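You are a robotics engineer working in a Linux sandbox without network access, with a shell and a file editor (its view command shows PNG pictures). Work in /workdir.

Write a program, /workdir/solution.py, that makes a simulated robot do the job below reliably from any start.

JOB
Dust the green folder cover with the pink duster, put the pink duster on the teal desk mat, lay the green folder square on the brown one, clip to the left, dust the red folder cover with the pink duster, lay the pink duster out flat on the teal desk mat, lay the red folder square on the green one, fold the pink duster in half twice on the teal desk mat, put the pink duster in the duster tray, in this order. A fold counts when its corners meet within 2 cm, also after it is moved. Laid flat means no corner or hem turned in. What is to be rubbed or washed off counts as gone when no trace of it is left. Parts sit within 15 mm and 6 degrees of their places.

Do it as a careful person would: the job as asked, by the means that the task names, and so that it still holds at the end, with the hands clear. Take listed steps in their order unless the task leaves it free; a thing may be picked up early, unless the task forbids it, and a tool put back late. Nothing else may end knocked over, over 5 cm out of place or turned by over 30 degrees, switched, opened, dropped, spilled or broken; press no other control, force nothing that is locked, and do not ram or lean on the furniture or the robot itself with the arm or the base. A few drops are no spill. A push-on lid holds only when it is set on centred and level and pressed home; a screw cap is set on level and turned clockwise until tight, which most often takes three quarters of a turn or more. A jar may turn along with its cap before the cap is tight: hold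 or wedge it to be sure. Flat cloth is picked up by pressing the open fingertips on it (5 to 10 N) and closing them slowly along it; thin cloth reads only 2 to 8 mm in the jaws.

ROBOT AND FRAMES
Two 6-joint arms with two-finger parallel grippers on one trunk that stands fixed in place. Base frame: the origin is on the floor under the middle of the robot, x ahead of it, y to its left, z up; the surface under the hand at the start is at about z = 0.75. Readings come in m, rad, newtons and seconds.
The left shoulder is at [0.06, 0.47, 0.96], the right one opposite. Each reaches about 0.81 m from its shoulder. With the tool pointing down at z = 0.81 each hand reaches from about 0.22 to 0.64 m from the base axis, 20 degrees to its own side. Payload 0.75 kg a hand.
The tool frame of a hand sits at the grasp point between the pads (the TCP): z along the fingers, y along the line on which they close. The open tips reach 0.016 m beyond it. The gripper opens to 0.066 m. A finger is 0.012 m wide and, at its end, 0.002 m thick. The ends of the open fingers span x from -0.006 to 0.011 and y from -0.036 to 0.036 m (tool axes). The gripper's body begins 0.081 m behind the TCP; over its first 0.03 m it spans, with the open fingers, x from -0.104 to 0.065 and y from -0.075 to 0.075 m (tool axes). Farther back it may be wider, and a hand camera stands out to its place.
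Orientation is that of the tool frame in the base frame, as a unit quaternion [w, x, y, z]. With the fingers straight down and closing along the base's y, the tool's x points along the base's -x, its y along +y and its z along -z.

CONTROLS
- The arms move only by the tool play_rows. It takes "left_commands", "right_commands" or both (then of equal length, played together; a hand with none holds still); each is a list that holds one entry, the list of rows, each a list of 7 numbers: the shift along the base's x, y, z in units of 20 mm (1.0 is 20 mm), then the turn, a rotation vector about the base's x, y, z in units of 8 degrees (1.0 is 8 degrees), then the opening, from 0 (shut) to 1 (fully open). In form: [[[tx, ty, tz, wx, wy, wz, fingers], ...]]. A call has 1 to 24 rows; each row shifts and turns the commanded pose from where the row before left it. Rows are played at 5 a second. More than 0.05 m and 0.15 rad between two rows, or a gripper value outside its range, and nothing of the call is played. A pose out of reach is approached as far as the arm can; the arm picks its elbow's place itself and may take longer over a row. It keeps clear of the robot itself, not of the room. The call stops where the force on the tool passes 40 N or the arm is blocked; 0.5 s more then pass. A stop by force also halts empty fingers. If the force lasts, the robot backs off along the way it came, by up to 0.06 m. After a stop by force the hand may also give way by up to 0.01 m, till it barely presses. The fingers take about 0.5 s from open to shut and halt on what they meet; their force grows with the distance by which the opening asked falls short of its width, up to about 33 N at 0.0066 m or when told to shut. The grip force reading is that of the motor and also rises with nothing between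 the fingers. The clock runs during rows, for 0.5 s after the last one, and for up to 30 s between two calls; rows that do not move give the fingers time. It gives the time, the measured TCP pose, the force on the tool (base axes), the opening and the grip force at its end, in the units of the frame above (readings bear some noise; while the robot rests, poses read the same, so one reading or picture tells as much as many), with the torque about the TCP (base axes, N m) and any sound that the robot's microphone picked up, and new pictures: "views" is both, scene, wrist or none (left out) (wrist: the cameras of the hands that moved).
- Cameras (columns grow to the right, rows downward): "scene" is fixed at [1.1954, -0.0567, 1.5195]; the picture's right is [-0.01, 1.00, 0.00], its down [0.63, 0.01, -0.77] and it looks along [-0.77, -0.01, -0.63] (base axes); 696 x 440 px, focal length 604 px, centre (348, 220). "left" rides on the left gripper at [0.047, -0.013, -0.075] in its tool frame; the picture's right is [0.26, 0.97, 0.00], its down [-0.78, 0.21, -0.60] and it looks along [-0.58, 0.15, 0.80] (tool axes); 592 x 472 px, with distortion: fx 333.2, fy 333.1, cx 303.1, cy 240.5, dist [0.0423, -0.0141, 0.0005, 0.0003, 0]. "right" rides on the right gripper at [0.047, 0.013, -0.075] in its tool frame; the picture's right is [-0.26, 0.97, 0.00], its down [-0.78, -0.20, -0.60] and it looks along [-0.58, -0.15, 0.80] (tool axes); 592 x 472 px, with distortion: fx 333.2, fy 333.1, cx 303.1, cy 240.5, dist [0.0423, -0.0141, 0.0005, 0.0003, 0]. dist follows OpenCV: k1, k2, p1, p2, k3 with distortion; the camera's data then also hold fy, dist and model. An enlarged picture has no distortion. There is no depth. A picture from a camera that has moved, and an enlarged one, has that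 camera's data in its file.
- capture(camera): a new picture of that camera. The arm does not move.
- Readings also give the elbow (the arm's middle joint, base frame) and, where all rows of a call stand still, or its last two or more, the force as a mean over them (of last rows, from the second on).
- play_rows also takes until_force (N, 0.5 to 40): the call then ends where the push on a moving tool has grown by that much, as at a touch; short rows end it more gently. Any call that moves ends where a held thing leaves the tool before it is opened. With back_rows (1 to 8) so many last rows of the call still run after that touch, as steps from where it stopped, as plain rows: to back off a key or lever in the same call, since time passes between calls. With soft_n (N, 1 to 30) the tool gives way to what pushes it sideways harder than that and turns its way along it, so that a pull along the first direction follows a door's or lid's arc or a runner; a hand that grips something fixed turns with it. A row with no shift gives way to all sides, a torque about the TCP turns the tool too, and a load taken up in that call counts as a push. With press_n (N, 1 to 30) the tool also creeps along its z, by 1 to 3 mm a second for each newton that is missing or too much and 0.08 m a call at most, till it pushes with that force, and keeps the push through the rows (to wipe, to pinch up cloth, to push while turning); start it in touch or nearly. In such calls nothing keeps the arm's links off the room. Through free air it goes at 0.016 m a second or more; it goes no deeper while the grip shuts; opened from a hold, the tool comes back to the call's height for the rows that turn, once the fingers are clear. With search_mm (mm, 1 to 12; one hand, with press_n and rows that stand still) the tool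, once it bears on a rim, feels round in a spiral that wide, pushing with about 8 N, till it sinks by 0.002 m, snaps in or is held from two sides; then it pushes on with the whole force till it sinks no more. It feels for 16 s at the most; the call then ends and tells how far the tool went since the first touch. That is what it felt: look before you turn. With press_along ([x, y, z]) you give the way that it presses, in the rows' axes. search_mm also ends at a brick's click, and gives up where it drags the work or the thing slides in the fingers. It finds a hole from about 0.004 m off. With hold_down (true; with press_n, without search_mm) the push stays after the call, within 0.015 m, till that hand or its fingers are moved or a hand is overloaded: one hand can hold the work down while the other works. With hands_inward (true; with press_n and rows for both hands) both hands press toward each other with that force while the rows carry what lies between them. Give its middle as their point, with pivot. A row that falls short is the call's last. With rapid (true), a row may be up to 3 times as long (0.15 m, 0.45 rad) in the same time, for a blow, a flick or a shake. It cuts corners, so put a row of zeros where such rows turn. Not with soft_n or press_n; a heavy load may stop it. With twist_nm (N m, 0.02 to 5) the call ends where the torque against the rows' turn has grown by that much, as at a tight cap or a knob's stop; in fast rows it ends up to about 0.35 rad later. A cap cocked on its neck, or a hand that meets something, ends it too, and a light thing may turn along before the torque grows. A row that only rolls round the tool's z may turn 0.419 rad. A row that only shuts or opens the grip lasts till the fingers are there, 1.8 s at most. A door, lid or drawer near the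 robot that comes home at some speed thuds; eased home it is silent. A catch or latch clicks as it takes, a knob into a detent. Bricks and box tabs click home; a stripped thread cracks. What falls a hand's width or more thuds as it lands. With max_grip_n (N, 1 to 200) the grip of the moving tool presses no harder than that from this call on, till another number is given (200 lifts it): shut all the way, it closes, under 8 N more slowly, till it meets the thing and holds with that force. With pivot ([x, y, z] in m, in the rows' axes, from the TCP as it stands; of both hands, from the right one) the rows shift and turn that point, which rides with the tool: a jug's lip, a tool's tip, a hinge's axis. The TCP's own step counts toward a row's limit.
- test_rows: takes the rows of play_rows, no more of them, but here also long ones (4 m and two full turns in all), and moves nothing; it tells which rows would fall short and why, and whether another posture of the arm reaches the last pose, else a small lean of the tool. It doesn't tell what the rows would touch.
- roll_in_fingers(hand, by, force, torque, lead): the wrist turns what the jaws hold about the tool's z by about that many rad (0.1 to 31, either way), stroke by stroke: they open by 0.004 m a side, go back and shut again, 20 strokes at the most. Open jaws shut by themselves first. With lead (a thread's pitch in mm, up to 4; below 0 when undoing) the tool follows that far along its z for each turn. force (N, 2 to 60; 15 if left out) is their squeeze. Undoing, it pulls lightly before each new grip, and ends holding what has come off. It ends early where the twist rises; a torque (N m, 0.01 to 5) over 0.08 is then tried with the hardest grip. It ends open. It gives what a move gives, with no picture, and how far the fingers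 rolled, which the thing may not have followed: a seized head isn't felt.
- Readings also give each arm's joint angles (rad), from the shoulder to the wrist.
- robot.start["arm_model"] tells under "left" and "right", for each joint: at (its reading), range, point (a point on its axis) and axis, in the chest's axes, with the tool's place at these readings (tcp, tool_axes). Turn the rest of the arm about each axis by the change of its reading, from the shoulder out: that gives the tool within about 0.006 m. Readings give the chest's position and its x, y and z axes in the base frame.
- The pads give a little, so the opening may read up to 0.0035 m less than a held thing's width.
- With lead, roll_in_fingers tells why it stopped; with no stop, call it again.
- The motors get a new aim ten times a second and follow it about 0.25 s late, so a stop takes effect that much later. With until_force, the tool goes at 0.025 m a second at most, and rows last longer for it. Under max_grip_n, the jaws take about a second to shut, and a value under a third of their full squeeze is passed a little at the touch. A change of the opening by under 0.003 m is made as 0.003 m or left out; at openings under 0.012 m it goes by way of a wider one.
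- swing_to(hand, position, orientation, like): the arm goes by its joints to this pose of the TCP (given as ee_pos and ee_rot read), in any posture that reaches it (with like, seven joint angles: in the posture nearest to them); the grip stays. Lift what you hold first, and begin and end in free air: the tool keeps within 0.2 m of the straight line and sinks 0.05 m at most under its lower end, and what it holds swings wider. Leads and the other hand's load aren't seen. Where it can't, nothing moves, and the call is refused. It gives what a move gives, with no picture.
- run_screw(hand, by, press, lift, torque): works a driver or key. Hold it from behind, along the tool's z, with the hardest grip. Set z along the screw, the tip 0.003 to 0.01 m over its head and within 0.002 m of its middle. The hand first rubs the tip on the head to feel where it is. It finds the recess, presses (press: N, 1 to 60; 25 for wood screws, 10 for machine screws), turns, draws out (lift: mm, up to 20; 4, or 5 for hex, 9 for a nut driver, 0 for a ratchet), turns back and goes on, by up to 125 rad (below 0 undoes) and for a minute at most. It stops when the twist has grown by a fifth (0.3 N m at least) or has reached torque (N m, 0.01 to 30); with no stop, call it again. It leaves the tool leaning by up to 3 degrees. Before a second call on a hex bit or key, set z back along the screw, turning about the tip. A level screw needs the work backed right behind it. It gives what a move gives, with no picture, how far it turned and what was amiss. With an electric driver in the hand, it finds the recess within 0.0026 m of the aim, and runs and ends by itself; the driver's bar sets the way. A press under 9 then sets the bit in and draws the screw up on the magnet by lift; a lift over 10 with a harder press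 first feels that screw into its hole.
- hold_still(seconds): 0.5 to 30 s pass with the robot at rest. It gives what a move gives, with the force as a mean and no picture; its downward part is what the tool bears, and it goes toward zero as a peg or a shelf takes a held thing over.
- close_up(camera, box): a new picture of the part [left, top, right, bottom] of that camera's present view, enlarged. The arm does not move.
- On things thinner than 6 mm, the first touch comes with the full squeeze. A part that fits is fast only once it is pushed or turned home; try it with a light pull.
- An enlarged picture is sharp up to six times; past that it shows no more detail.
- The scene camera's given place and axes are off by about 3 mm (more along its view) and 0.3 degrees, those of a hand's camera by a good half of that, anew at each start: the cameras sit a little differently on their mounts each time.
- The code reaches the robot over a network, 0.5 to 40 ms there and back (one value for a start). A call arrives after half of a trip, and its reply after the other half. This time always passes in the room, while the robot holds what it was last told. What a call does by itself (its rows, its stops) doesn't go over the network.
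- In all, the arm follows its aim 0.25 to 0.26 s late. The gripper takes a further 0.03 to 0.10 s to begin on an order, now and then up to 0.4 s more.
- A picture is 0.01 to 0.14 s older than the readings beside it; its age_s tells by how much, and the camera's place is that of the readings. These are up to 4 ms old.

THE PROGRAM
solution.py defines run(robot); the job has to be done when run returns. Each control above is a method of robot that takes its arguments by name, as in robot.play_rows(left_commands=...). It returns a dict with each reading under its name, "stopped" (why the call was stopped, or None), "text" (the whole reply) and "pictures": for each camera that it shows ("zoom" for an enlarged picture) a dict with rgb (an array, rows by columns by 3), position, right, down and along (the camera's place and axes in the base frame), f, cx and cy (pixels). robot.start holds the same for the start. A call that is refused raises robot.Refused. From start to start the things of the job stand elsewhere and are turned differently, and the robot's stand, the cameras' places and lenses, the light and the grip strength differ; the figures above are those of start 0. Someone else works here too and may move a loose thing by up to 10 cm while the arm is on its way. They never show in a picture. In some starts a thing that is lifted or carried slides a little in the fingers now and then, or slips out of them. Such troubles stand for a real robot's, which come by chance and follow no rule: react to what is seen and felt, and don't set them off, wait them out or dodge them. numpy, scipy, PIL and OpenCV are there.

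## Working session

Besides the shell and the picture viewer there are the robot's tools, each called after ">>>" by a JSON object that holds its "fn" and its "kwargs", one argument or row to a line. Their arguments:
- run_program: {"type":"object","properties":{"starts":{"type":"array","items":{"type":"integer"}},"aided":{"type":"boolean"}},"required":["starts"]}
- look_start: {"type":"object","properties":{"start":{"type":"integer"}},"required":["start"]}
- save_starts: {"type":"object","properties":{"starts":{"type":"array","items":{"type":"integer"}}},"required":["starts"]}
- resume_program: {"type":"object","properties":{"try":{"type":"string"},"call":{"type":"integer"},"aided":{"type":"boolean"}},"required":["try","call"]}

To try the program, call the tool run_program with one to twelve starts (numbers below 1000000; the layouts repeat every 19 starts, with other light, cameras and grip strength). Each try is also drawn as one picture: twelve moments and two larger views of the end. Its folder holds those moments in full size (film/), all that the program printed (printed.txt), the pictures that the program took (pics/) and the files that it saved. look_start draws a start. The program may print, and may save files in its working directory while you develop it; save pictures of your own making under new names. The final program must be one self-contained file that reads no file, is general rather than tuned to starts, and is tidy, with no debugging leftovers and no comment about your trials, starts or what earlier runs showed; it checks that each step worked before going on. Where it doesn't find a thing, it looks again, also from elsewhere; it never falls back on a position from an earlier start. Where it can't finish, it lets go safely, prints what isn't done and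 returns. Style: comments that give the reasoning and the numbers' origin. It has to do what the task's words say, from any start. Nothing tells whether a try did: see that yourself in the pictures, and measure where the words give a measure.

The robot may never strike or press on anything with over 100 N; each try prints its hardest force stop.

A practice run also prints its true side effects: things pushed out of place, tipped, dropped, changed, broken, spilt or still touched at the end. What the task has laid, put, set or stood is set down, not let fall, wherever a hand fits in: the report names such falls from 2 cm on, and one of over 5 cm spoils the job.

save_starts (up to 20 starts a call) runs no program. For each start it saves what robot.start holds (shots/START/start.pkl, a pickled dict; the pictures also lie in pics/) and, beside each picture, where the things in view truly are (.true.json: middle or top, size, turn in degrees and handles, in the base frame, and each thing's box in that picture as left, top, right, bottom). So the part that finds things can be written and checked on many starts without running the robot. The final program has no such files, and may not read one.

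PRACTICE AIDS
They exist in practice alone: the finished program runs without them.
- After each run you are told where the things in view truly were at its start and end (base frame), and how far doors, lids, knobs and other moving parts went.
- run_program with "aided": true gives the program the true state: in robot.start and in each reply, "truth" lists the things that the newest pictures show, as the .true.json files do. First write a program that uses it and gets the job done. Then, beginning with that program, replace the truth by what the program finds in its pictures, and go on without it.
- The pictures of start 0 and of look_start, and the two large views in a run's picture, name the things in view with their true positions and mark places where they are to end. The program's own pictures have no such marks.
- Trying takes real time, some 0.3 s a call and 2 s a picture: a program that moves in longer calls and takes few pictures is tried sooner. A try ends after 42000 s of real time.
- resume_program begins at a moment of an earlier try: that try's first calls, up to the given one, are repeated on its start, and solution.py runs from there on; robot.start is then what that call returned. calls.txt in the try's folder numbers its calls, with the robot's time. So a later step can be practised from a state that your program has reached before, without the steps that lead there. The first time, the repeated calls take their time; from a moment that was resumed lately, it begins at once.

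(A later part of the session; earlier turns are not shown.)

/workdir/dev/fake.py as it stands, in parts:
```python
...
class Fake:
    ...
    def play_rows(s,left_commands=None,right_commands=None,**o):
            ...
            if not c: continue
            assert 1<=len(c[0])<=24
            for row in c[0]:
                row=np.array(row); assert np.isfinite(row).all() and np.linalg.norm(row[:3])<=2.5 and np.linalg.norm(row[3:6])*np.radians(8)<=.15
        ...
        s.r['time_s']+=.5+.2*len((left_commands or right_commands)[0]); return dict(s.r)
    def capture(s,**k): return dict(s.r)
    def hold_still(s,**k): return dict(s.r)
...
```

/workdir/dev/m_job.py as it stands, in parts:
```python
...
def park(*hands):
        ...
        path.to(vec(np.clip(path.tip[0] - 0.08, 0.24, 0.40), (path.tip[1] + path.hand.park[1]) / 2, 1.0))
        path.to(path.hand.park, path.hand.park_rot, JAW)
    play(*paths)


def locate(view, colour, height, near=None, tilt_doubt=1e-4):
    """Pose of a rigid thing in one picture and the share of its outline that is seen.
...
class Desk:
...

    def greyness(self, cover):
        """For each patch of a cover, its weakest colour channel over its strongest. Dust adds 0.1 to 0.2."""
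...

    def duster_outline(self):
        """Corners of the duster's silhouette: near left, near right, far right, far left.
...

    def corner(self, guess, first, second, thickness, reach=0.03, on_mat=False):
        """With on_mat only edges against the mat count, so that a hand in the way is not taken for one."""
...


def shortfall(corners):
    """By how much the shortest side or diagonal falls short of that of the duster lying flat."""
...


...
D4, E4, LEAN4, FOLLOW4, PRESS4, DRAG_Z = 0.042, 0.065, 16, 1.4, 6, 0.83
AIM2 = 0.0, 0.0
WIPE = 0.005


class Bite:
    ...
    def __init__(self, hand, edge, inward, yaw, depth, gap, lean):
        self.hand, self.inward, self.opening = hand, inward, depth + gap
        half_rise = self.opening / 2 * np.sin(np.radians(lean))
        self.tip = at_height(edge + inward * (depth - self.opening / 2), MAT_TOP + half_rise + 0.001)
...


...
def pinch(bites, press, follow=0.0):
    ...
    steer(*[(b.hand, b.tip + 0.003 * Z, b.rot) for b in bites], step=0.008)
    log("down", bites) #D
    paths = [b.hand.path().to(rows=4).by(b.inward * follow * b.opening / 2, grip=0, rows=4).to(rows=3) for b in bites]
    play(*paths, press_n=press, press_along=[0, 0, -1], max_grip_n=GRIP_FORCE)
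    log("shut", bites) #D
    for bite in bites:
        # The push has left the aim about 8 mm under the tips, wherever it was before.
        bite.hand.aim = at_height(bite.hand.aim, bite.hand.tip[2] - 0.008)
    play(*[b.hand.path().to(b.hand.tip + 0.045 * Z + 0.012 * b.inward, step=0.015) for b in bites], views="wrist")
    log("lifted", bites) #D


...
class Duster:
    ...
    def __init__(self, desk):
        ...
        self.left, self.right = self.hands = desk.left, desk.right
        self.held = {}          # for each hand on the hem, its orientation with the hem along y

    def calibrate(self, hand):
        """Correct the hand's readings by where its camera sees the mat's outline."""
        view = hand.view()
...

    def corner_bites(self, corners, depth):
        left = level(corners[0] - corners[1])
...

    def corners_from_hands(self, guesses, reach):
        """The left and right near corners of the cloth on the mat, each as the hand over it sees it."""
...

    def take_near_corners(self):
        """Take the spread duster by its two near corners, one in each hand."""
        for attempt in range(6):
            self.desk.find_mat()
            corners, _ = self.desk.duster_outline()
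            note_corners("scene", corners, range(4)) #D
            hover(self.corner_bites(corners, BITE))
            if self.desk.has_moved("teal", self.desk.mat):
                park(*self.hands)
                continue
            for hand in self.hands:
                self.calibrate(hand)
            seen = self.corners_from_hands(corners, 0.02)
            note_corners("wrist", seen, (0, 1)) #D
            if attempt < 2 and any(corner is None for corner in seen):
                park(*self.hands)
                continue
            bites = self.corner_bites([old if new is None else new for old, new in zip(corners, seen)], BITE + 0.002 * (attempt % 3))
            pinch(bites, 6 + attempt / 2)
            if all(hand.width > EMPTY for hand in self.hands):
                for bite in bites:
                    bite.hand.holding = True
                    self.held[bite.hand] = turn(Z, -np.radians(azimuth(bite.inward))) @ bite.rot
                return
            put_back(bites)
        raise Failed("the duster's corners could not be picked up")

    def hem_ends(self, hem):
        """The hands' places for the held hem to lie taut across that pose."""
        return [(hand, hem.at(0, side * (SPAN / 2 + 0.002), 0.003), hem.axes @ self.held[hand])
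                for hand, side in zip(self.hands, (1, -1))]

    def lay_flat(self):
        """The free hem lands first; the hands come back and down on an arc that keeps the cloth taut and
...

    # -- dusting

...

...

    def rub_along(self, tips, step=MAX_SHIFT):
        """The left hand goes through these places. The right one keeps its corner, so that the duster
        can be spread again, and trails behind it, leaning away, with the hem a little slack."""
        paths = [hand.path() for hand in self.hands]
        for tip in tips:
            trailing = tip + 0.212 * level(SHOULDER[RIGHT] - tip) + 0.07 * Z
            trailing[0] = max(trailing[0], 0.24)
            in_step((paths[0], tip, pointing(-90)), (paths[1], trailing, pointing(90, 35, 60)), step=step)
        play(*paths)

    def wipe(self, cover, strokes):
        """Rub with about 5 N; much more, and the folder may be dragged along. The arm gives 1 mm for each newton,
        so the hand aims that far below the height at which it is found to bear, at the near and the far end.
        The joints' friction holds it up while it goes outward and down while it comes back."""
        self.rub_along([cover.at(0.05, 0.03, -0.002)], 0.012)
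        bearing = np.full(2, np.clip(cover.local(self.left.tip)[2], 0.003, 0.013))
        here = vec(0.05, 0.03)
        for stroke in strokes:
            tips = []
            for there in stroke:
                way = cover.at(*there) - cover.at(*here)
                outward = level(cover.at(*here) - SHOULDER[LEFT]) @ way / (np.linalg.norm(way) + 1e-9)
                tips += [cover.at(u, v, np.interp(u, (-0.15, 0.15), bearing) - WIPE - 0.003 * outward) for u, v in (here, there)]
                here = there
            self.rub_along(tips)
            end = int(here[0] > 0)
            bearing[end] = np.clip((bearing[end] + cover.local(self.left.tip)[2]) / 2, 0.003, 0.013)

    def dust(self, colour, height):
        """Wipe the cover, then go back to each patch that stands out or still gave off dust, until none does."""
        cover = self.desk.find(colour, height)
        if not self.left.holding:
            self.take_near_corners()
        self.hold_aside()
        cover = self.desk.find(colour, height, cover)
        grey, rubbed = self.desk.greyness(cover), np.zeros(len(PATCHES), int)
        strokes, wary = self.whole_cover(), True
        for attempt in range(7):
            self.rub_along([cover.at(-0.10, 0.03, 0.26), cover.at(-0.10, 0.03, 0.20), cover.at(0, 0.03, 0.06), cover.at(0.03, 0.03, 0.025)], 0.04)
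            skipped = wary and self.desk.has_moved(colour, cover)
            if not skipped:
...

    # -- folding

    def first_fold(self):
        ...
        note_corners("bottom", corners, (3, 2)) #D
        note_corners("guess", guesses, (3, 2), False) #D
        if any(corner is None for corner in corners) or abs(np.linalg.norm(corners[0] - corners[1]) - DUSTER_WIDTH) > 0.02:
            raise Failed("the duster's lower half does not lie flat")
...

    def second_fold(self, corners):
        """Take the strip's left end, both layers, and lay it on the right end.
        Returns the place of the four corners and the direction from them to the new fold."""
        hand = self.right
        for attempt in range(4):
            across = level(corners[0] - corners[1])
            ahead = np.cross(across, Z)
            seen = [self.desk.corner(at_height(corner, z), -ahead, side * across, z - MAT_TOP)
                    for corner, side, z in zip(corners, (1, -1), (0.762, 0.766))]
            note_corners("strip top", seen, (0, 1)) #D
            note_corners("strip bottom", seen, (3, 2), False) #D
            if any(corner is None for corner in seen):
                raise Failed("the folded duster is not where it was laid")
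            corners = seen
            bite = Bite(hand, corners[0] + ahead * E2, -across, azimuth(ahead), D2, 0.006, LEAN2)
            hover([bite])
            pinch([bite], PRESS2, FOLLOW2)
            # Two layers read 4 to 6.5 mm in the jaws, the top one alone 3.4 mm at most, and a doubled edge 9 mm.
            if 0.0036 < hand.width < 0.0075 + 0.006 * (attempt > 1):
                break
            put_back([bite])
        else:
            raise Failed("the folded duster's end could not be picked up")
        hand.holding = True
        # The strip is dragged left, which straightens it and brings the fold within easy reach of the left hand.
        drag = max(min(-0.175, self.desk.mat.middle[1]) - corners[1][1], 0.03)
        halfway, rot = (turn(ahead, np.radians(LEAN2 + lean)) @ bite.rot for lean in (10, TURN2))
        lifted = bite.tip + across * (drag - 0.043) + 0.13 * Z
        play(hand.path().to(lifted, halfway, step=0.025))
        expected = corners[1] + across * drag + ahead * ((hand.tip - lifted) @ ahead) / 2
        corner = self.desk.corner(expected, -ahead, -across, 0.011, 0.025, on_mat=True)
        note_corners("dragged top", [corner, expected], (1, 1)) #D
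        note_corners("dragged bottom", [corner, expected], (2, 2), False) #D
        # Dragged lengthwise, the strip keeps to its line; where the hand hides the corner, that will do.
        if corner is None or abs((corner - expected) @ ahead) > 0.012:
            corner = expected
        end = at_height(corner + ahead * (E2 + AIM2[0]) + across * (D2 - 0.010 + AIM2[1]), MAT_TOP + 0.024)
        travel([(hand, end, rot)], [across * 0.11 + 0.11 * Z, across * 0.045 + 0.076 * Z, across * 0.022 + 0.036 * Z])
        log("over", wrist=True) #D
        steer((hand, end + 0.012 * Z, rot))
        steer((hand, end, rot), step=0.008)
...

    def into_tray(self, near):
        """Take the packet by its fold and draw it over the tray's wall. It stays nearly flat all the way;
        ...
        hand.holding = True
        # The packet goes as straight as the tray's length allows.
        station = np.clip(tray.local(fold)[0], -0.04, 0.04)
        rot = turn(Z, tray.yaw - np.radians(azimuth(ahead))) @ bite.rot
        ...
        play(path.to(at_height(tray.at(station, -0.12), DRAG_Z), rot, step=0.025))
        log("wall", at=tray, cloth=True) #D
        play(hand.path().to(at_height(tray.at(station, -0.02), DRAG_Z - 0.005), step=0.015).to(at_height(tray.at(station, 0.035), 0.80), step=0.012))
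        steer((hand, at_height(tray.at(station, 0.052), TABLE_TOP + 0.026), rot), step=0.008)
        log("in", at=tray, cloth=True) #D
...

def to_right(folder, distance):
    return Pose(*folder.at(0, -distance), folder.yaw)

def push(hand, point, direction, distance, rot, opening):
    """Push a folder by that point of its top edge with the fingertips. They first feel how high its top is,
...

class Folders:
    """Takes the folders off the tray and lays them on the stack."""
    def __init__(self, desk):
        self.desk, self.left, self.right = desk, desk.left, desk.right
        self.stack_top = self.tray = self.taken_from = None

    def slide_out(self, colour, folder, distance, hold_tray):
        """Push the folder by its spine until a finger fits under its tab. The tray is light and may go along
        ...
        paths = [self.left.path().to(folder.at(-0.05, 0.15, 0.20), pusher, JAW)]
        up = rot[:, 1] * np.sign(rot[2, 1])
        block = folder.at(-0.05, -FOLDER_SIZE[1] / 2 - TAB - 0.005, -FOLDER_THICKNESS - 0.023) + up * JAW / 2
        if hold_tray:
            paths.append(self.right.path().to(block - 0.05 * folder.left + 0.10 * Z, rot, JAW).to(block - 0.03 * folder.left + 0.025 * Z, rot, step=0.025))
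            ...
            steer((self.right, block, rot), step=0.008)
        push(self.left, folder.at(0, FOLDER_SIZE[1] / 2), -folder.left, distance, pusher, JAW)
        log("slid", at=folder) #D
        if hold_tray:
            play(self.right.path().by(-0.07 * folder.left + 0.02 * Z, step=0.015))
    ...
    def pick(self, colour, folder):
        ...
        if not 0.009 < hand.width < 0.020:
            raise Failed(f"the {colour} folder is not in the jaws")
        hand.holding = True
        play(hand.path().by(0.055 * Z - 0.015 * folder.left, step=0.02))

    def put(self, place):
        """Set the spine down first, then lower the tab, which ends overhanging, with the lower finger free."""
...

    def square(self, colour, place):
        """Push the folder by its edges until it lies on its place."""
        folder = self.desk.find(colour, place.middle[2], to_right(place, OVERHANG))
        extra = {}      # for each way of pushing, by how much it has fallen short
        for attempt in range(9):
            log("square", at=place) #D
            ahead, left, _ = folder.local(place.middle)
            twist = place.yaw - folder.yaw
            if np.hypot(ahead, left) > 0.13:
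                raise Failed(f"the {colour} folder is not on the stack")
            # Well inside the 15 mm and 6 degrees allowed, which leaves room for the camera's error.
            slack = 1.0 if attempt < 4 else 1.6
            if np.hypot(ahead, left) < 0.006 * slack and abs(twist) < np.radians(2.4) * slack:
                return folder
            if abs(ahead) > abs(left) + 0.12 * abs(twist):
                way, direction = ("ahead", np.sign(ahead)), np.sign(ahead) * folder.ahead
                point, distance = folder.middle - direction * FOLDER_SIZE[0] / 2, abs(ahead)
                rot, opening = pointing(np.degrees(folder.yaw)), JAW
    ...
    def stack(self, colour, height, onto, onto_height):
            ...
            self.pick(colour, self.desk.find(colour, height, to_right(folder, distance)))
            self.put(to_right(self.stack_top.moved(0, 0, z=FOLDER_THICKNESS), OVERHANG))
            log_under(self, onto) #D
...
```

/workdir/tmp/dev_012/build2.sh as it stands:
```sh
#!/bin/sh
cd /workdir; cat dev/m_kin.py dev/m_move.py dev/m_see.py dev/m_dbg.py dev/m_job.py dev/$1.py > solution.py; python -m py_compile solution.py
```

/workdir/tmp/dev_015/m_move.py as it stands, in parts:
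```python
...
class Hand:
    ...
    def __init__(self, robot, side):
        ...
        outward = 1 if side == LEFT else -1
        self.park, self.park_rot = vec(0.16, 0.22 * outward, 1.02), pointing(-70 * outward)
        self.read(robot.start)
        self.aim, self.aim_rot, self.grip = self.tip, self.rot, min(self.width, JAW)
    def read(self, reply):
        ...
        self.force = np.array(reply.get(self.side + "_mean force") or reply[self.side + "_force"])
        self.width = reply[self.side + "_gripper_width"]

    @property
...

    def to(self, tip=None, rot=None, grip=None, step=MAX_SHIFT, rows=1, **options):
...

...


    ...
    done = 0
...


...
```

```bash
cd /workdir && mkdir -p tmp/dev_016 && cp dev/m_*.py dev/x3.py tmp/dev_016/ && python - <<'EOF'
import re
def sub(f,old,new,n=1):
    s=open(f).read(); assert s.count(old)==n,(f,old[:60],s.count(old)); open(f,'w').write(s.replace(old,new))
def between(f,a,b,new):
    s=open(f).read(); i=s.index(a); j=s.index(b,i) if b else len(s); open(f,'w').write(s[:i]+new+s[j:])
M,J='dev/m_move.py','dev/m_job.py'

# ---- moving
sub(M,'''        self.park, self.park_rot = vec(0.16, 0.22 * outward, 1.02), pointing(-70 * outward)
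''','''        self.park, self.park_rot, self.park_joints = vec(0.16, 0.22 * outward, 1.02), pointing(-70 * outward), None
''')
sub(M,'''        self.width = reply[self.side + "_gripper_width"]
''','''        self.width, self.joints = reply[self.side + "_gripper_width"], np.array(reply[self.side + "_joint angles"])
''')
sub(M,'''    def to(self, tip=None, rot=None, grip=None, step=MAX_SHIFT, rows=1, **options):
        return play(self.path().to(tip, rot, grip, step, rows), **options)

    def by(self, shift, **how):
        return self.to(self.aim + shift, **how)
''','''    def settle(self):
        """At the parking place: after a stop the aim is only roughly known, and the wrist may have
        flipped over. A swing by the joints to the same pose puts both right."""
        if self.park_joints is None:
            self.park_joints = self.joints
        if np.linalg.norm(self.tip - self.park) > 0.011 or np.abs(self.joints - self.park_joints).max() > 0.4:
            x, y, z, w = Rotation.from_matrix(self.tilt.T @ self.park_rot).as_quat().tolist()
            position = self.park - TIP * self.park_rot[:, 2] - self.shift
            reply = self.robot.swing_to(hand=self.side, position=position.tolist(), orientation=[w, x, y, z], like=self.park_joints.tolist())
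            self.read(reply)
            self.aim, self.aim_rot = self.park, self.park_rot
            trace(self, reply, {}) #D
''')
between(M,'    done = 0\n','def in_step','''    done = 0
    while done < length:
        count = min(ROWS_PER_CALL, length - done)
        commands = {path.side + "_commands": [path.hand.rows(path.poses[done:done + count])[0]] for path in paths}
        # Pictures are wanted only at the end.
        wanted = {name: value for name, value in options.items() if name != "views" or done + count == length}
        reply = paths[0].hand.robot.play_rows(**commands, **wanted)
        stop = reply["stopped"] or ""
        short = dict(re.findall(r"(left|right) hand out of reach.*?row (\\d+)", reply["text"]))
        count = min(count, max(map(int, [*short.values(), *re.findall(r"row (\\d+)", stop)[:1]]), default=count)) or 1
        for path in paths:
            hand = path.hand
            hand.read(reply)
            aim = hand.rows(path.poses[done:done + count])[1:]
            hand.aim, hand.aim_rot = (hand.tip, hand.rot) if stop or hand.side in short else aim
            hand.grip = path.poses[done + count - 1][2]
            trace(hand, reply, options) #D
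        done += count
        if any(path.hand.holding and path.hand.width < EMPTY for path in paths):
            raise Slipped("what was held slipped out of the fingers")
        if stop and "left the tool" not in stop:
            raise Blocked(stop)


''')

# ---- desk
sub(J,'''        path.to(path.hand.park, path.hand.park_rot, JAW)
    play(*paths)
''','''        path.to(path.hand.park, path.hand.park_rot, JAW)
    play(*paths)
    for hand in hands:
        hand.settle()
''')
between(J,'    def greyness(','    def duster_outline','''    def follow(self, colour, pose):
        """The pose of a thing that is now partly covered: the one given, unless it is clearly seen elsewhere."""
        if self.has_moved(colour, pose):
            now, share = self.from_scene(colour, pose.middle[2], pose)
            note_find(self, "follow", colour, now, share) #D
            if share > 0.33 and 0.012 < np.linalg.norm(now.middle - pose.middle) < 0.13:
                return now
        return pose

    def spine_offset(self, colour, pose):
        """How far a covered folder's spine shows to the left of where it was."""
        view = self.look_at(pose)
        image = likeness(view, colour)
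        found = [find_hem(view, image, pose.at(u, FOLDER_SIZE[1] / 2), pose.left, 0.04, FOLDER_THICKNESS) for u in (-0.12, 0, 0.12)]
        offsets = [offset for offset, clarity in found if clarity > 0.35]
        return np.median(offsets) if len(offsets) > 1 else 0.0

    def greyness(self, colour, cover):
        """For each patch of a cover, its weakest colour channel over its strongest; NaN where it is hidden.
        Dust adds 0.1 to 0.2, and the camera's grain up to 0.01."""
        view = self.look_at(cover)
        keep("cover", view, dict(cover=cover.__dict__)) #D
        spots = Plan(Pose(0, 0, 0, 0), -0.010, 0.0101, -0.010, 0.0101, 0.002).points.reshape(-1, 3)
        points = cover.middle + (np.c_[PATCHES, np.zeros(len(PATCHES))][:, None] + spots) @ cover.axes.T
        colours = np.array([np.median(view.sample(view.rgb[..., channel], points), axis=1) for channel in range(3)])
        seen = np.median(view.sample(likeness(view, colour), points), axis=1) > 0.3
        return np.where(seen, colours.min(0) / (colours.max(0) + 1e-6), np.nan)

''')
between(J,'    def corner(self, guess','def shortfall','''    def strip_corner(self, guess, first, second):
        """A corner of the silhouette of the duster folded once, which is two layers high."""
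        view = self.look_at(Pose(*guess, 0), 0.10)
        return find_corner(view, likeness(view, "pale"), at_height(guess, MAT_TOP + 0.012), first, second, 0.011)


''')

# ---- duster
sub(J,'''AIM2 = 0.0, 0.0
WIPE = 0.005
''','''AIM2 = -0.003, 0.002
''')
sub(J,'''    log("down", bites) #D
''','''    for bite in bites:
        bite.landed = bite.hand.tip
    log("down", bites) #D
''')
sub(J,'''        self.hand, self.inward, self.opening = hand, inward, depth + gap
''','''        self.hand, self.inward, self.opening, self.landed = hand, inward, depth + gap, None
''')
sub(J,'''        self.held = {}          # for each hand on the hem, its orientation with the hem along y
''','''        self.held = {}          # for each hand on the hem, its orientation with the hem along y
        self.dusty = {}         # for each cover, its greyness before it was wiped
        self.packet = None      # the corner where the folded duster's hems meet, and the way from there to its fold
''')
between(J,'    def corner_bites','    def corners_from_hands','''    def corner_bites(self, corners, depth, lean):
        left = level(corners[0] - corners[1])
        ahead = np.cross(left, Z)
        return [Bite(hand, corner - side * INSET * left, ahead, azimuth(ahead) - side * 90, depth, 0.009, lean)
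                for hand, corner, side in zip(self.hands, corners, (1, -1))]

''')
between(J,'    def take_near_corners','    def hem_ends','''    def take_near_corners(self):
        """Take the duster by its two near corners, one in each hand. Where it lies folded once, the hands
        lean less, so that the outer fingers pass over the lower layer and take the top one alone."""
        for attempt in range(6):
            self.desk.find_mat()
            corners, _ = self.desk.duster_outline()
            note_corners("scene", corners, range(4)) #D
            doubled = max(np.linalg.norm(corners[:2] - corners[:1:-1], axis=1)) < 0.7 * DUSTER_LENGTH
            lean = 5 - attempt % 3 * 2 if doubled else 9
            hover(self.corner_bites(corners, BITE, lean))
            if self.desk.has_moved("teal", self.desk.mat) and attempt < 2:
                park(*self.hands)
                continue
            for hand in self.hands:
                self.calibrate(hand)
            seen = self.corners_from_hands(corners, 0.02)
            note_corners("wrist", seen, (0, 1)) #D
            if attempt < 2 and all(corner is None for corner in seen):
                park(*self.hands)
                continue
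            near_left, near_right = (old if new is None else new for old, new in zip(corners, seen))
            near_left = near_left + doubled * PRE * level(near_left - near_right)
            bites = self.corner_bites([near_left, near_right], BITE + 0.002 * (attempt % 3), lean)
            pinch(bites, 6 + attempt / 2)
            if all(EMPTY < hand.width < (0.0036 if doubled else JAW) for hand in self.hands):
                for bite in bites:
                    bite.hand.holding = True
                    self.held[bite.hand] = turn(Z, -np.radians(azimuth(bite.inward))) @ pointing(azimuth(bite.inward) - 90 * np.sign(bite.hand.park[1]), 9, azimuth(bite.inward)) if doubled else turn(Z, -np.radians(azimuth(bite.inward))) @ bite.rot
                return
            put_back(bites)
        raise Failed("the duster's corners could not be picked up")

''')
sub(J,'''turn(Z, -np.radians(azimuth(bite.inward))) @ pointing(azimuth(bite.inward) - 90 * np.sign(bite.hand.park[1]), 9, azimuth(bite.inward)) if doubled else ''','')
between(J,'    def lay_flat','    # -- dusting','''    def lay_down(self):
        """The free hem lands first; the hands come back and down on an arc that keeps the cloth taut and
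        drags it by 2 cm, so that no hem stays turned under."""
        mat = self.desk.mat
        ends, ahead, length = self.hem_ends(Pose(*mat.at(-0.145 + BITE, 0), mat.yaw)), mat.ahead, DUSTER_LENGTH - BITE
        travel(ends, [ahead * (length + 0.032) + Z * (length + 0.05)], 0.04)
        arc = [(1.0, 1.0), (0.46, 0.69), (0.18, 0.37), (0.04, 0.145)]
        travel(ends, [ahead * (length + 0.032) + Z * (length + 0.025)] + [ahead * (out * length + 0.012) + Z * up * length for out, up in arc])
        steer(*[(hand, tip + 0.008 * Z, rot) for hand, tip, rot in ends])
        let_go(self.hands, -ahead, BITE + 0.009)
        park(*self.hands)

    def lay_by_corner(self, hand):
        """Lay down the duster that hangs from one hand only: drawn along the mat's diagonal, it opens out."""
        mat, side = self.desk.mat, 1 if hand is self.left else -1
        end, rot = mat.at(-0.145 + BITE, side * SPAN / 2), mat.axes @ self.held[hand]
        inward = level(mat.at(DUSTER_LENGTH, -side * DUSTER_WIDTH) - mat.middle)
        travel([(hand, end, rot)], [inward * out + Z * up for out, up in ((0.28, 0.40), (0.28, 0.34), (0.16, 0.20), (0.06, 0.08), (0.01, 0.03))], 0.03)
        steer((hand, end + 0.011 * Z, rot))
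        let_go([hand], -mat.ahead, BITE + 0.009)
        park(hand)

    def set_down(self):
        """Lay the duster on the mat, by as many corners as are still in the fingers."""
        for hand in self.hands:
            hand.holding &= hand.width > EMPTY
        holders = [hand for hand in self.hands if hand.holding]
        if holders:
            play(*[hand.path().to(at_height(hand.aim, max(hand.aim[2], 0.95)), step=0.03) for hand in self.hands])
        if len(holders) == 2:
            self.lay_down()
        elif holders:
            park(*[hand for hand in self.hands if not hand.holding])
            self.lay_by_corner(*holders)

    def lies_flat(self):
        corners, filled = self.desk.duster_outline()
        note_corners(f"laid short={shortfall(corners) * 1000:.0f} filled={filled:.2f}", corners, range(4)) #D
        # The least that can turn in, a corner's tip, shortens a diagonal by 19 mm.
        return shortfall(corners) < 0.014 and filled > 0.95

    def lay_flat(self):
        for _ in range(4):
            if not self.left.holding:
                self.take_near_corners()
            self.lay_down()
            if self.lies_flat():
                return
        raise Failed("the duster does not lie flat")

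''')
between(J,'    def rub_along','    # -- folding','''    def rub_along(self, tips, step=MAX_SHIFT):
        """The left hand goes through these places. The right one keeps its corner, so that the duster can be
        spread again, and trails behind it, leaning away, with the hem as slack as its reach allows."""
        paths = [hand.path() for hand in self.hands]
        for tip in tips:
            home = at_height(SHOULDER[RIGHT] - tip, 0)
            trailing = tip + np.clip(np.linalg.norm(home) - 0.785, 0.212, 0.245) * unit(home) + 0.07 * Z
            trailing[0] = max(trailing[0], 0.24)
            in_step((paths[0], tip, pointing(-90)), (paths[1], trailing, pointing(90, 35, 60)), step=step)
        play(*paths)

    def rub(self, cover, strokes, force, has_moved):
        """Carry out the strokes while the cover stays put; returns those that remain.
        The arm gives 1 mm for each newton, and its true height is some millimetres off, differently from
        place to place. So the push that is read after each stroke corrects the heights around its end.
        The joints' friction holds the hand up while it goes down or outward, and down while it comes back;
        it reads as 3, 1.5 and -4 N."""
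        self.rub_along([cover.at(-0.10, 0.03, 0.26), cover.at(-0.10, 0.03, 0.20), cover.at(0, 0.03, 0.06), cover.at(0.03, 0.03, 0.025)], 0.04)
        if has_moved():
            return strokes
        here, corrections = vec(0.05, 0.03), []
        self.rub_along([cover.at(*here, -0.002)], 0.012)
        touch = np.clip(0.0009 * (self.left.force[2] - 3 - force), -0.006, 0.012)

        def height(spot):
            return touch + np.clip(sum(change * np.exp(-((spot - at)**2).sum() / 0.2**2) for at, change in corrections), -0.009, 0.006)

        for index, stroke in enumerate(strokes):
            for _ in range(3):
                tips = []
                for there in np.array(stroke):
                    way = cover.at(*there) - cover.at(*here)
                    outward = level(cover.at(*here) - SHOULDER[LEFT]) @ way / (np.linalg.norm(way) + 1e-9)
                    tips += [cover.at(*spot, height(spot) - 0.002 * outward) for spot in (here, there)]
                    here = there
                self.rub_along(tips)
                push = self.left.force[2] + 1.25 - 2.75 * outward
                note("# push", index, round(push, 1), round(height(here) * 1000, 1)) #D
                corrections.append((here, np.clip(0.0005 * (push - force), -0.003, 0.003)))
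                if push > 1.5:
                    break
            if has_moved():
                return strokes[index:]
        return []

    def wipe(self, colour, cover, strokes, force):
        """Carry out the strokes, wherever the cover is moved to meanwhile; returns where it then lies."""
        watchful = True
        for _ in range(5):
            strokes = self.rub(cover, strokes, force, lambda: watchful and self.desk.has_moved(colour, cover))
            self.hold_aside()
            was, cover = cover, self.desk.find(colour, cover.middle[2], cover)
            log("wiped", at=cover) #D
            if not strokes:
                return cover
            # A false alarm comes of the arms hiding the cover from the camera, and would come again.
            watchful = np.linalg.norm(cover.middle - was.middle) > 0.005
        raise Failed(f"the {colour} folder does not stay put")

    def dust(self, colour, height):
        """Wipe all of the cover twice with 5 N, a third of what would drag the folder along. A patch is clean
        when it has lost its dust and another wipe takes nothing more off; the others are scrubbed, harder."""
        cover = self.desk.find(colour, height)
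        if not self.left.holding:
            self.take_near_corners()
        self.hold_aside()
        cover = self.desk.find(colour, height, cover)
        dusty = self.dusty.setdefault(colour, self.desk.greyness(colour, cover))
        cover = self.wipe(colour, cover, self.whole_cover(), 5)
        grey, strokes = self.desk.greyness(colour, cover), self.whole_cover()
        for again in range(5):
            cover = self.wipe(colour, cover, strokes, 5 + 0.7 * again)
            before, grey = grey, self.desk.greyness(colour, cover)
            note_dust(dusty, before, grey) #D
            # Under a glint the dust hardly shows; two scrubs that change nothing settle that.
            left_over = (before - grey > 0.015) | (dusty - grey < 0.05) & (again < 2)
            if not left_over.any():
                break
            strokes = [self.scrub(spot) for spot in PATCHES[left_over]]
        if np.mean(dusty - grey < 0.05) > 0.25:
            raise Failed(f"dust is left on the {colour} cover")

''')
sub(J,'''        note_corners("guess", guesses, (3, 2), False) #D
''','''        for k, (hand, side) in enumerate(zip(self.hands, (1, -1))):
            if corners[k] is None and corners[1 - k] is not None:
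                # A hand that leans for reach may have its corner out of view, but sees the hem farther in.
                view, corner = hand.view(), corners[1 - k] + side * DUSTER_WIDTH * hem.left
                offset, clarity = find_hem(view, likeness(view, "pale"), corner - side * 0.05 * hem.left, -hem.ahead, 0.025, 0.006)
                corners[k] = corner - hem.ahead * offset * (clarity > 0.35)
                note_corners("derived", corners, (3, 2), False) #D
''')
between(J,'    def second_fold','    def into_tray','''    def second_fold(self, corners):
        """Take the strip's left end, both layers, and lay it on the right end; corners are those of the lower layer.
        Returns the place of the four corners and the direction from them to the new fold."""
        hand, across = self.right, level(corners[0] - corners[1])
        ahead = np.cross(across, Z)
        # The scene camera sees the right end some millimetres off, but tells well how far it moves from here on.
        before = self.desk.strip_corner(corners[1] + across * PRE / 2, -ahead, -across)
        note_corners("strip", [before, before], (1, 2)) #D
        if before is None:
            raise Failed("the folded duster is not where it was laid")
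        bite = Bite(hand, corners[0] + ahead * E2, -across, azimuth(ahead), D2, 0.006, LEAN2)
        hover([bite])
        pinch([bite], PRESS2, FOLLOW2)
        # Two layers read 4 to 6.5 mm in the jaws, the top one alone 3.4 mm at most, and a doubled edge 9 mm.
        if not 0.0036 < hand.width < 0.0075:
            put_back([bite])
            raise Failed("the folded duster's end did not come up whole")
        hand.holding = True
        # The strip is dragged left, which straightens it and brings the fold within easy reach of the left hand.
        drag = max(min(-0.175, self.desk.mat.middle[1]) - corners[1][1], 0.03)
        halfway, rot = (turn(ahead, np.radians(LEAN2 + lean)) @ bite.rot for lean in (10, TURN2))
        lifted = bite.tip + across * (drag - 0.043) + 0.13 * Z
        play(hand.path().to(lifted, halfway, step=0.025))
        shift = across * drag
        after = self.desk.strip_corner(before + shift, -ahead, -across)
        if after is not None:
            # Dragged lengthwise the strip keeps near its line; an edge far off that is the hand's, in front of it.
            off = at_height(after - before - shift, 0)
            shift = shift + off - ahead * (off @ ahead) * (abs(off @ ahead) > 0.018)
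        corner = corners[1] + shift
        note_corners("dragged", [corner, corners[1] + across * drag], (2, 2)) #D
        # Let go, the hem that is turned up in the jaws falls outward, to 14 mm less than the bite's depth.
        off = bite.landed - bite.tip
        depth, station = D2 - off @ across, E2 + off @ ahead
        end = at_height(corner + ahead * (station + AIM2[0]) + across * (depth - 0.014 + AIM2[1]), MAT_TOP + 0.024)
        travel([(hand, end, rot)], [across * 0.11 + 0.11 * Z, across * 0.045 + 0.076 * Z, across * 0.022 + 0.036 * Z])
        steer((hand, end + 0.012 * Z, rot))
        steer((hand, end, rot), step=0.008)
        log("placed", [Goal(hand, end)]) #D
        let_go([hand], -across + 0.4 * Z, D2 + 0.012)
        inspect(self, hand, corner, across) #D
        park(hand)
        log("fold2") #D
        return corner, across

    def fold_twice(self):
        if not self.lies_flat():
            self.lay_flat()
        self.packet = self.second_fold(self.first_fold())

''')
sub(J,'''        # The packet goes as straight as the tray's length allows.
''','''        tray = self.desk.follow("pale", tray)
        # The packet goes as straight as the tray's length allows.
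''')
sub(J,'''        log("wall", at=tray, cloth=True) #D
''','''        log("wall", at=tray, cloth=True) #D
        note("# tray moved?", self.desk.has_moved("pale", tray)) #D
''')

# ---- folders
between(J,'def push(','class Folders','''def push(hand, point, direction, distance, rot, opening, covered=0.0):
    """Push a folder by that point of its top edge with the fingertips. They first feel how high its top is,
    or that of what covers it, so that they keep to the upper half of its edge and off what lies beneath."""
    top = point + direction * 0.07 + covered * Z
    play(hand.path().to(top + 0.11 * Z, rot, opening).to(top + 0.035 * Z, rot, step=0.025))
    steer((hand, top + 0.012 * Z, rot))
    steer((hand, top - 0.006 * Z, rot), step=0.008)
    point = point + Z * (np.clip(hand.tip[2] - top[2], -0.007, 0.007) - 0.006)
    start = point - direction * 0.030
    play(hand.path().to(top + 0.04 * Z, step=0.025).to(at_height(start, top[2] + 0.034), step=0.025))
    steer((hand, start + 0.014 * Z, rot))
    steer((hand, start + 0.003 * Z + 0.008 * direction, rot), step=0.008)
    # The finger's side is 7 mm from its middle.
    steer((hand, point - direction * 0.011, rot), step=0.010)
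    if distance > 0.012:
        # Most of the way in one go: creeping along, a folder catches on the hinge seam of the one beneath.
        steer((hand, point + direction * (distance - 0.011), rot), step=0.025)
    steer((hand, point + direction * (distance - 0.007), rot), step=0.010)
    play(hand.path().by(-direction * 0.03 + 0.01 * Z, step=0.015).by(0.11 * Z))


''')
sub(J,'''        push(self.left, folder.at(0, FOLDER_SIZE[1] / 2), -folder.left, distance, pusher, JAW)
''','''        push(self.left, folder.at(0, FOLDER_SIZE[1] / 2), -folder.left, distance, pusher, JAW)
''')
between(J,'    def put(self','    def square','''    def carry_over(self, place):
        tip, rot, _ = tab_grip(place, 1)
        play(self.right.path().to(at_height(tip, max(self.right.aim[2], tip[2] + 0.08)), rot, step=0.03))
        log("carried", at=place) #D

    def put(self, place):
        """Set the spine down first, then lower the tab, which ends overhanging, with the lower finger free.
        In this posture the hand may truly be 25 mm lower than it reads. So the jaws open wide enough for
        the lower finger to meet the desk before the upper one levers the folder up, and go down in steps."""
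        hand = self.right
        tip, rot, _ = tab_grip(place, 1)
        steer((hand, tip + 0.04 * Z, rot), step=0.015)
        lag = np.clip(hand.aim - hand.tip, -0.012, 0.012)
        play(hand.path().to(tip + lag + 0.004 * Z, rot, step=0.008))
        hand.holding, self.taken_from = False, None
        path = hand.path()
        for share in np.linspace(1, 0, 8)[1:]:
            tip, rot, snug = tab_grip(place, share)
            more = 0.014 * (1 - share)
            path.to(tip + lag + upper_side(rot) * more / 2 + 0.010 * Z, rot, snug + 0.006 + more, step=0.012)
        play(path)
        for _ in range(3):
            if (hand.tip - hand.aim + lag)[2] > 0.005:
                break
            play(hand.path().by(-0.007 * Z))
        log("lowered", at=place) #D
        touching = (hand.tip - hand.aim + lag)[2] > 0.005
        path = hand.path().to(at_height(hand.aim, hand.tip[2] + 0.008 * touching), rows=2)
        play(path.by(-0.05 * place.left, step=0.012).by(0.10 * Z - 0.01 * place.left))
        park(hand)

    def put_back(self):
        """Lay the folder in the jaws down where it was taken from."""
        place = self.taken_from
        self.carry_over(place)
        self.put(place)

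''')
sub(J,'''def to_right(folder, distance):''','''def upper_side(rot):
    """The direction from the lower finger to the upper one."""
    return rot[:, 1] * np.sign(rot[2, 1])


def to_right(folder, distance):''')
sub(J,'''        up = rot[:, 1] * np.sign(rot[2, 1])
        block = folder.at(-0.05, -FOLDER_SIZE[1] / 2 - TAB - 0.005, -FOLDER_THICKNESS - 0.023) + up * JAW / 2
''','''        block = folder.at(-0.05, -FOLDER_SIZE[1] / 2 - TAB - 0.005, -FOLDER_THICKNESS - 0.023) + upper_side(rot) * JAW / 2
''')
sub(J,'''    def square(self, colour, place):
        """Push the folder by its edges until it lies on its place."""
        folder = self.desk.find(colour, place.middle[2], to_right(place, OVERHANG))
''','''    def square(self, colour, onto):
        """Push the folder by its edges until it lies square on the top of the stack."""
        under = self.stack_top
        place = under.moved(0, 0, z=FOLDER_THICKNESS)
        folder = self.desk.find(colour, place.middle[2], to_right(place, OVERHANG))
''')
sub(J,'''            log("square", at=place) #D
''','''            log("square", at=place) #D
            dragged = self.desk.spine_offset(onto, under)
            note("# spine", round(dragged * 1000)) #D
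            if dragged > 0.008 and attempt < 6:
                # Caught on the seam, it has taken the lower one along: push both back, then itself for a run-up.
                rot = pointing(np.degrees(under.yaw) + 90)
                push(self.right, under.at(0, FOLDER_SIZE[1] / 2 + dragged + 0.003), -under.left, dragged + 0.003, rot, JAW, FOLDER_THICKNESS)
                push(self.right, folder.at(0, FOLDER_SIZE[1] / 2 - dragged - 0.003), -folder.left, 0.025, rot, JAW)
                park(self.right)
                folder = self.desk.find(colour, place.middle[2], to_right(folder, dragged + 0.028))
                continue
''')
between(J,'            self.put(to_right(self.stack_top',None,'''            self.carry_over(self.beside_stack())
            self.stack_top = self.desk.follow(onto, self.stack_top)
            self.carry_over(self.beside_stack())
            self.put(self.beside_stack())
        self.stack_top = self.desk.follow(onto, self.stack_top)
        self.stack_top = self.square(colour, onto)

    def beside_stack(self):
        return to_right(self.stack_top.moved(0, 0, z=FOLDER_THICKNESS), OVERHANG)


# ----------------------------------------------------------------------------- the job

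# The tops of the folders: brown on another one, red on the tray, and green on red.
BROWN_TOP, RED_TOP, GREEN_TOP = TABLE_TOP + 2 * FOLDER_THICKNESS, TRAY_TOP + FOLDER_THICKNESS, TRAY_TOP + 2 * FOLDER_THICKNESS


def let_go_safely(duster, folders):
    """After a step has gone wrong: set down what is held and take the hands clear."""
    if folders.taken_from is not None and duster.right.width > 0.009 and duster.right.holding:
        folders.put_back()
    folders.taken_from = None
    duster.set_down()
    for hand in duster.hands:
        # A sloping hand may have a finger under a folder, so it draws back before it rises.
        sloping = hand.rot[2, 2] > -0.65
        path = hand.path().to(hand.tip + 0.006 * Z, grip=max(hand.grip, 0.05 if sloping else 0.03), rows=3)
        play(path.by(-0.07 * level(hand.rot[:, 2]) if sloping else 0.05 * Z, step=0.015))
    park(*duster.hands)


def run(robot):
    desk = Desk(robot, Hand(robot, LEFT), Hand(robot, RIGHT))
    duster, folders = Duster(desk), Folders(desk)
    G["job"] = duster #D
    steps = {
        "clear the view": lambda: park(*duster.hands),
        "find the desk mat": desk.find_mat,
        "dust the green cover": lambda: duster.dust("green", GREEN_TOP),
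        "put the duster on the mat": duster.lay_flat,
        "lay the green folder on the brown one": lambda: folders.stack("green", GREEN_TOP, "brown", BROWN_TOP),
        "dust the red cover": lambda: duster.dust("red", RED_TOP),
        "lay the duster out flat": duster.lay_flat,
        "lay the red folder on the green one": lambda: folders.stack("red", RED_TOP, "green", BROWN_TOP + FOLDER_THICKNESS),
        "fold the duster twice": duster.fold_twice,
        "put the duster in the tray": lambda: duster.into_tray(folders.tray),
    }
    steps = choose(steps, duster, folders) #D
    for index, (name, step) in enumerate(steps.items()):
        for _ in range(4):
            note("###", name) #D
            try:
                step()
                break
            except (Failed, robot.Refused) as trouble:
                note(traceback.format_exc()) #D
                print(f"Could not {name}: {trouble}")
            for _ in range(3):
                try:
                    let_go_safely(duster, folders)
                    break
                except (Failed, robot.Refused) as trouble:
                    print(f"While taking the hands clear: {trouble}")
        else:
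            print("Not done: " + "; ".join(list(steps)[index:]) + ".")
            return
    print("Done.")
''')
EOF
cat > dev/m_dbg.py <<'EOF'


import time, pickle, sys, traceback
from collections import namedtuple
Goal=namedtuple('Goal','hand tip')
np.set_printoptions(precision=4,suppress=True,linewidth=200)
LOG=[]; G={}
def note(*a):
    with open('trace.txt','a') as f: print(*[str(x).replace(', ',' ') for x in a],file=f)
def mm(v): return np.round(np.asarray(v)*1000).astype(int).tolist()
def aided(): return 'truth' in G['job'].desk.robot.start
def trace(h,l,options):
    s=h.side
    f=sys._getframe(2)
    while f.f_code.co_name in('to','by','play','steer','travel','go','rub_along'): f=f.f_back
    extra=(l['stopped'] or '')[:90]+' '.join(x.replace('approached as far as the arm can','')[:140] for x in l['text'].split('\n') if 'reach' in x or 'sound' in x or 'heard' in x)
    q=l[s+'_joint angles']
    note(f"{sys._getframe(1).f_code.co_name=='settle' and 'SWING ' or ''}{f.f_code.co_name[:10]}:{f.f_lineno} t={l['time_s']:.1f} {s[0]} {mm(h.tip)} e={mm(h.tip-h.aim)} ln={np.degrees(np.arccos(np.clip(-h.rot[2,2],-1,1))):.0f} F={np.round(h.force).astype(int).tolist()} w={h.width*1000:.1f} g={l[s+'_grasp_force']:.0f} {'q4=%.1f'%q[4] if abs(q[4])>1.7 else ''} {extra}")
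def keep(tag,view,things):
    """saves a view with the truth, for offline tests"""
    n=G['n']=G.get('n',0)+1; v=copy.copy(view); name=f'v{n:03d}_{tag.split()[0]}_{view.hand or "scene"}'
    cv2.imwrite(name+'.png',np.clip(view.rgb[...,::-1],0,255).astype('u1')); v.rgb=None
    pickle.dump(dict(view=v.__dict__,truth=things,mat=G['job'].desk.mat and G['job'].desk.mat.__dict__,hands={h.side:(h.tip,h.rot,h.width) for h in G['job'].hands}),open(name+'.pkl','wb'))
def truth_now(tag,at=None,half=.22):
    j=G['job']; at=at or j.desk.mat; save=tag.split()[0] in('laid','carried','lowered','strip','dragged','fold2','wall','end','slid','raised','square')
    if not(aided() or save): return {}
    r=j.desk.robot.close_up(camera='scene',box=j.desk.whole.box([at.at(u,v,w) for u in(-half,half) for v in(-half,half) for w in(0,.06)]))
    G['things']=T={t['name']:t for t in r.get('truth',[]) if 'centre' in t}
    if save: keep(tag,View(r['pictures']['zoom'],j.desk.gain),T)
    if 'own_corners' in T.get('pink duster',{}): G['o']=np.array(T['pink duster']['own_corners'])
    if 'teal desk mat' in T and j.desk.mat is not None and at is j.desk.mat and 'bias' not in G: G['bias']=(j.desk.mat.middle-T['teal desk mat']['centre'])*[1,1,0]; note('# bias',mm(G['bias']))
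    return T
def show_cloth(tag,T):
    if 'own_corners' in T.get('pink duster',{}):
        o=G['o']; t=T['pink duster']; g=max(np.linalg.norm((a-b)[:2]) for a in o for b in o)
        note('##',tag,mm(o),t['lies_open'],t['top_z'],f'gap={g*1000:.0f}' if g<.1 else '')
def log(tag,bites=(),at=None,wrist=False,cloth=False):
    j=G['job']
    for b in bites: note('# off',tag,b.hand.side,mm(b.hand.tip-b.tip),'w',round(b.hand.width*1000,1))
    if tag in('down','low','lifted','shut') and len(bites)>1: return
    T=truth_now(tag,at)
    for h in ([b.hand for b in bites] or [h for h in j.hands if h.holding] if wrist is True else wrist or []): keep(tag,h.view(),T)
    if at is None or cloth: show_cloth(tag,T)
    if at is not None and T:
        note('##',tag,*[f"{n[:5] if 'folder' in n else 'tray'}{mm(t['centre'])}{t['yaw']+90:.0f}/{t['tilt']}" for n,t in T.items() if 'yaw' in t and (n.endswith('folder') or 'duster tray' in n) and np.linalg.norm(np.array(t['centre'])[:2]-at.middle[:2])<.15])
def note_corners(tag,corners,which,fresh=True):
    if fresh:
        T=truth_now(tag); show_cloth(tag.split()[0],T)
        if tag in('wrist','bottom'):
            for h in G['job'].hands: keep(tag,h.view(),T)
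    if 'o' in G: note('# err',tag,*[None if c is None else mm((c-G['o'][k]-G.get('bias',0))[:2]) for c,k in zip(corners,which)])
    else: note('# at',tag,*[None if c is None else mm(c[:2]) for c in corners])
def note_find(desk,how,colour,pose,share):
    note('## find',how,colour,mm(pose.middle),round(np.degrees(pose.yaw),1),round(share,2))
def inspect(j,hand,corner,across):
    T=truth_now('inspect',Pose(*corner,0)); show_cloth('released',T); ahead=np.cross(across,Z); T['packet']=corner,across
    play(hand.path().to(at_height(corner-.03*ahead+.02*across,.87),pointing(azimuth(ahead)),JAW),views='wrist'); keep('inspectA',hand.view(),T)
def note_dust(dusty,before,after):
    note('# dust total med',round(np.nanmedian(dusty-after),3),'hidden',np.isnan(dusty-after).sum(),'low',[(i//6,i%6,int((dusty-after)[i]*1000)) for i in np.flatnonzero(dusty-after<.05).tolist()][:14],
         'changed',[(i//6,i%6,int((before-after)[i]*1000)) for i in np.flatnonzero(before-after>.012).tolist()][:14])
def choose(steps,duster,folders): return steps
KEYS={(444,249):0,(444,271):1,(463,272):2,(436,216):3,(386,151):4,(399,188):5,(411,171):6,(458,252):7,(439,227):8,(451,164):9,(385,102):10,(504,257):11,(481,257):12,(499,256):13,(402,167):14,(439,226):15,(424,273):16,(491,262):17,(459,271):18}
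def layout(robot):
    g=[t for t in robot.start['truth'] if t['name']=='green folder' and 'centre' in t][0]['centre']
    return min(KEYS.items(),key=lambda e:np.hypot(e[0][0]-g[0]*1000,e[0][1]-g[1]*1000))[1]
EOF
echo "" > dev/x4.py; sh dev/build2.sh x4 && sed -n '/def stack/,/def beside/p' dev/m_job.py
```

```text
    def stack(self, colour, height, onto, onto_height):
        """Lay the folder on the top of the stack. Called again, it goes on from where the folder then is."""
        if self.stack_top is None:
            self.stack_top = self.desk.find(onto, onto_height, self.desk.mat.moved(0, -0.335))
        folder = self.desk.find(colour, height)
        if np.linalg.norm((folder.middle - self.stack_top.middle)[:2]) > 0.15:
            if self.tray is None:
                self.tray = to_right(folder, -0.012)
            # At first the green folder overhangs the red one by 28 mm and the red one lies flush with the tray.
            # Far folders are slid farther, until the right hand reaches the tab.
            for distance in np.arange(0.038 if colour == "red" else 0.027, 0.064, 0.004):
                tip, rot, _ = tab_grip(to_right(folder, distance), 0)
                if spare_reach(tip - (TIP + HAND) * rot[:, 2] - SHOULDER[RIGHT]) > 0.004:
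                    break
            self.slide_out(colour, folder, distance, colour == "red")
            self.stack_top = self.desk.find(onto, onto_height, self.stack_top)
            self.pick(colour, self.desk.find(colour, height, to_right(folder, distance)))
            self.carry_over(self.beside_stack())
            self.stack_top = self.desk.follow(onto, self.stack_top)
            self.carry_over(self.beside_stack())
            self.put(self.beside_stack())
        self.stack_top = self.desk.follow(onto, self.stack_top)
        self.stack_top = self.square(colour, onto)

    def beside_stack(self):
```

```bash
cd /workdir && cat > dev/ed.py <<'EOF'
def sub(f,old,new,n=1):
    s=open(f).read(); assert s.count(old)==n,(f,old[:60],s.count(old)); open(f,'w').write(s.replace(old,new))
def between(f,a,b,new):
    s=open(f).read(); i=s.index(a); j=s.index(b,i) if b else len(s); open(f,'w').write(s[:i]+new+s[j:])
M,J,S,D='dev/m_move.py','dev/m_job.py','dev/m_see.py','dev/m_dbg.py'
EOF
python - <<'EOF'
exec(open('dev/ed.py').read())
sub(J,'''        self.stack_top = self.tray = self.taken_from = None
''','''        self.stack_top = self.tray = self.taken_from = None
        self.slid = {"green": 0.0, "red": 0.0}      # how far each has been pushed out already
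''')
sub(J,'''        log("slid", at=folder) #D
''','''        self.slid[colour] += distance
        log("slid", at=folder) #D
''')
sub(J,'''            raise Failed(f"the {colour} folder is not in the jaws")
''','''            self.slid[colour] -= 0.010
            raise Failed(f"the {colour} folder is not in the jaws")
''')
between(J,'            for distance in np.arange(0.038','        self.stack_top = self.desk.follow(onto, self.stack_top)\n        self.stack_top = self.square','''            for distance in np.arange(0.038 if colour == "red" else 0.027, 0.064, 0.004) - self.slid[colour]:
                tip, rot, _ = tab_grip(to_right(folder, distance), 0)
                if spare_reach(tip - (TIP + HAND) * rot[:, 2] - SHOULDER[RIGHT]) > 0.004:
                    break
            if distance > 0.005:
                self.slide_out(colour, folder, distance, colour == "red")
                folder = self.desk.find(colour, height, to_right(folder, distance))
            self.stack_top = self.desk.find(onto, onto_height, self.stack_top)
            self.pick(colour, folder)
            self.carry_over(self.beside_stack())
            self.stack_top = self.desk.follow(onto, self.stack_top)
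            self.put(self.beside_stack())
''')
s=open('dev/fake.py').read()
s=s.replace("    def capture(s","""    def swing_to(s,hand,position,orientation,like):
        assert len(like)==7; json.dumps([position,orientation,like]); s.r[hand+'_ee_pos']=position; s.r[hand+'_ee_rot']=orientation; return dict(s.r)
    def capture(s""").replace("            assert 1<=len(c[0])<=24\n","            assert 1<=len(c[0])<=24; json.dumps(c)\n")
open('dev/fake.py','w').write(s)
EOF
cat > dev/xf.py <<'EOF'

def choose(steps,duster,folders):
    def soft(f):
        def g():
            try: f()
            except Failed as e: print('  soft',e); let_go_safely(duster,folders)
        return g
    def one(h):
        duster.take_near_corners(); duster.hold_aside(); h.width=0; h.holding=False; raise Slipped('x')
    steps=dict(steps,a=lambda:one(duster.left),b=lambda:one(duster.right),c=lambda:duster.second_fold([duster.desk.mat.at(-.13,.145),duster.desk.mat.at(-.13,-.145)]),
      d=lambda:(setattr(duster,'packet',(duster.desk.mat.at(-.13,-.145),Y)),duster.into_tray(folders.tray)))
    steps.pop("put the duster in the tray")
    return {k:soft(f) for k,f in steps.items()}
EOF
sh dev/build2.sh xf && time python dev/fake.py 0 10 13 2>&1 | cut -c1-200
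```

```text
  soft dust is left on the green cover
  soft the duster does not lie flat
  soft the green folder is not on the stack
  soft the red folder was not found
  soft the duster does not lie flat
  soft the red folder was not found
  soft the duster does not lie flat
  soft x
  soft x
  soft the folded duster's end did not come up whole
  soft the folded duster is not where it was laid
Done.
0 t 1668
    ('r', 'rub', '[]') ([0.22, -0.05, 0.89], [1.2, 0.2, 2.1, -0.2, 0.3, -0.1])
    ('l', 'lay_by_corner', 'far') ([0.52, -0.11, 1.16], [-0.9, 0.8, 0.5, 0.4, 0.4, 0.5])
    ('l', 'lay_by_corner', '[]') ([0.56, -0.13, 1.08], [-0.9, 1.0, 0.6, 2.9, 0.2, -2.0])
  soft dust is left on the green cover
  soft the duster does not lie flat
  soft the green folder is not on the stack
Traceback (most recent call last):
  File "/workdir/dev/fake.py", line 36, in <module>
    f=Fake(int(n)); f.bad={}; solution.run(f); print(n,'t',round(f.r['time_s'])); [print('   ',k,v) for k,v in f.bad.items()]
                              ~~~~~~~~~~~~^^^
  File "/workdir/solution.py", line 1474, in run
    step()
    ~~~~^^
  File "/workdir/solution.py", line 1493, in g
    try: f()
         ~^^
  File "/workdir/solution.py", line 1463, in <lambda>
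    "dust the red cover": lambda: duster.dust("red", RED_TOP),
                                  ~~~~~~~~~~~^^^^^^^^^^^^^^^^
  File "/workdir/solution.py", line 1065, in dust
    cover = self.desk.find(colour, height)
  File "/workdir/solution.py", line 713, in find
    note_find(self, look.__name__, colour, pose, share) #D
    ~~~~~~~~~^^^^^^^^^^^^^^^^^^^^^^^^^^^^^^^^^^^^^^^^^^
  File "/workdir/solution.py", line 608, in note_find
    note('## find',how,colour,mm(pose.middle),round(np.degrees(pose.yaw),1),round(share,2))
                                 ^^^^^^^^^^^
AttributeError: 'NoneType' object has no attribute 'middle'
real	0m39.832s
user	0m39.165s
sys	0m0.820s
```

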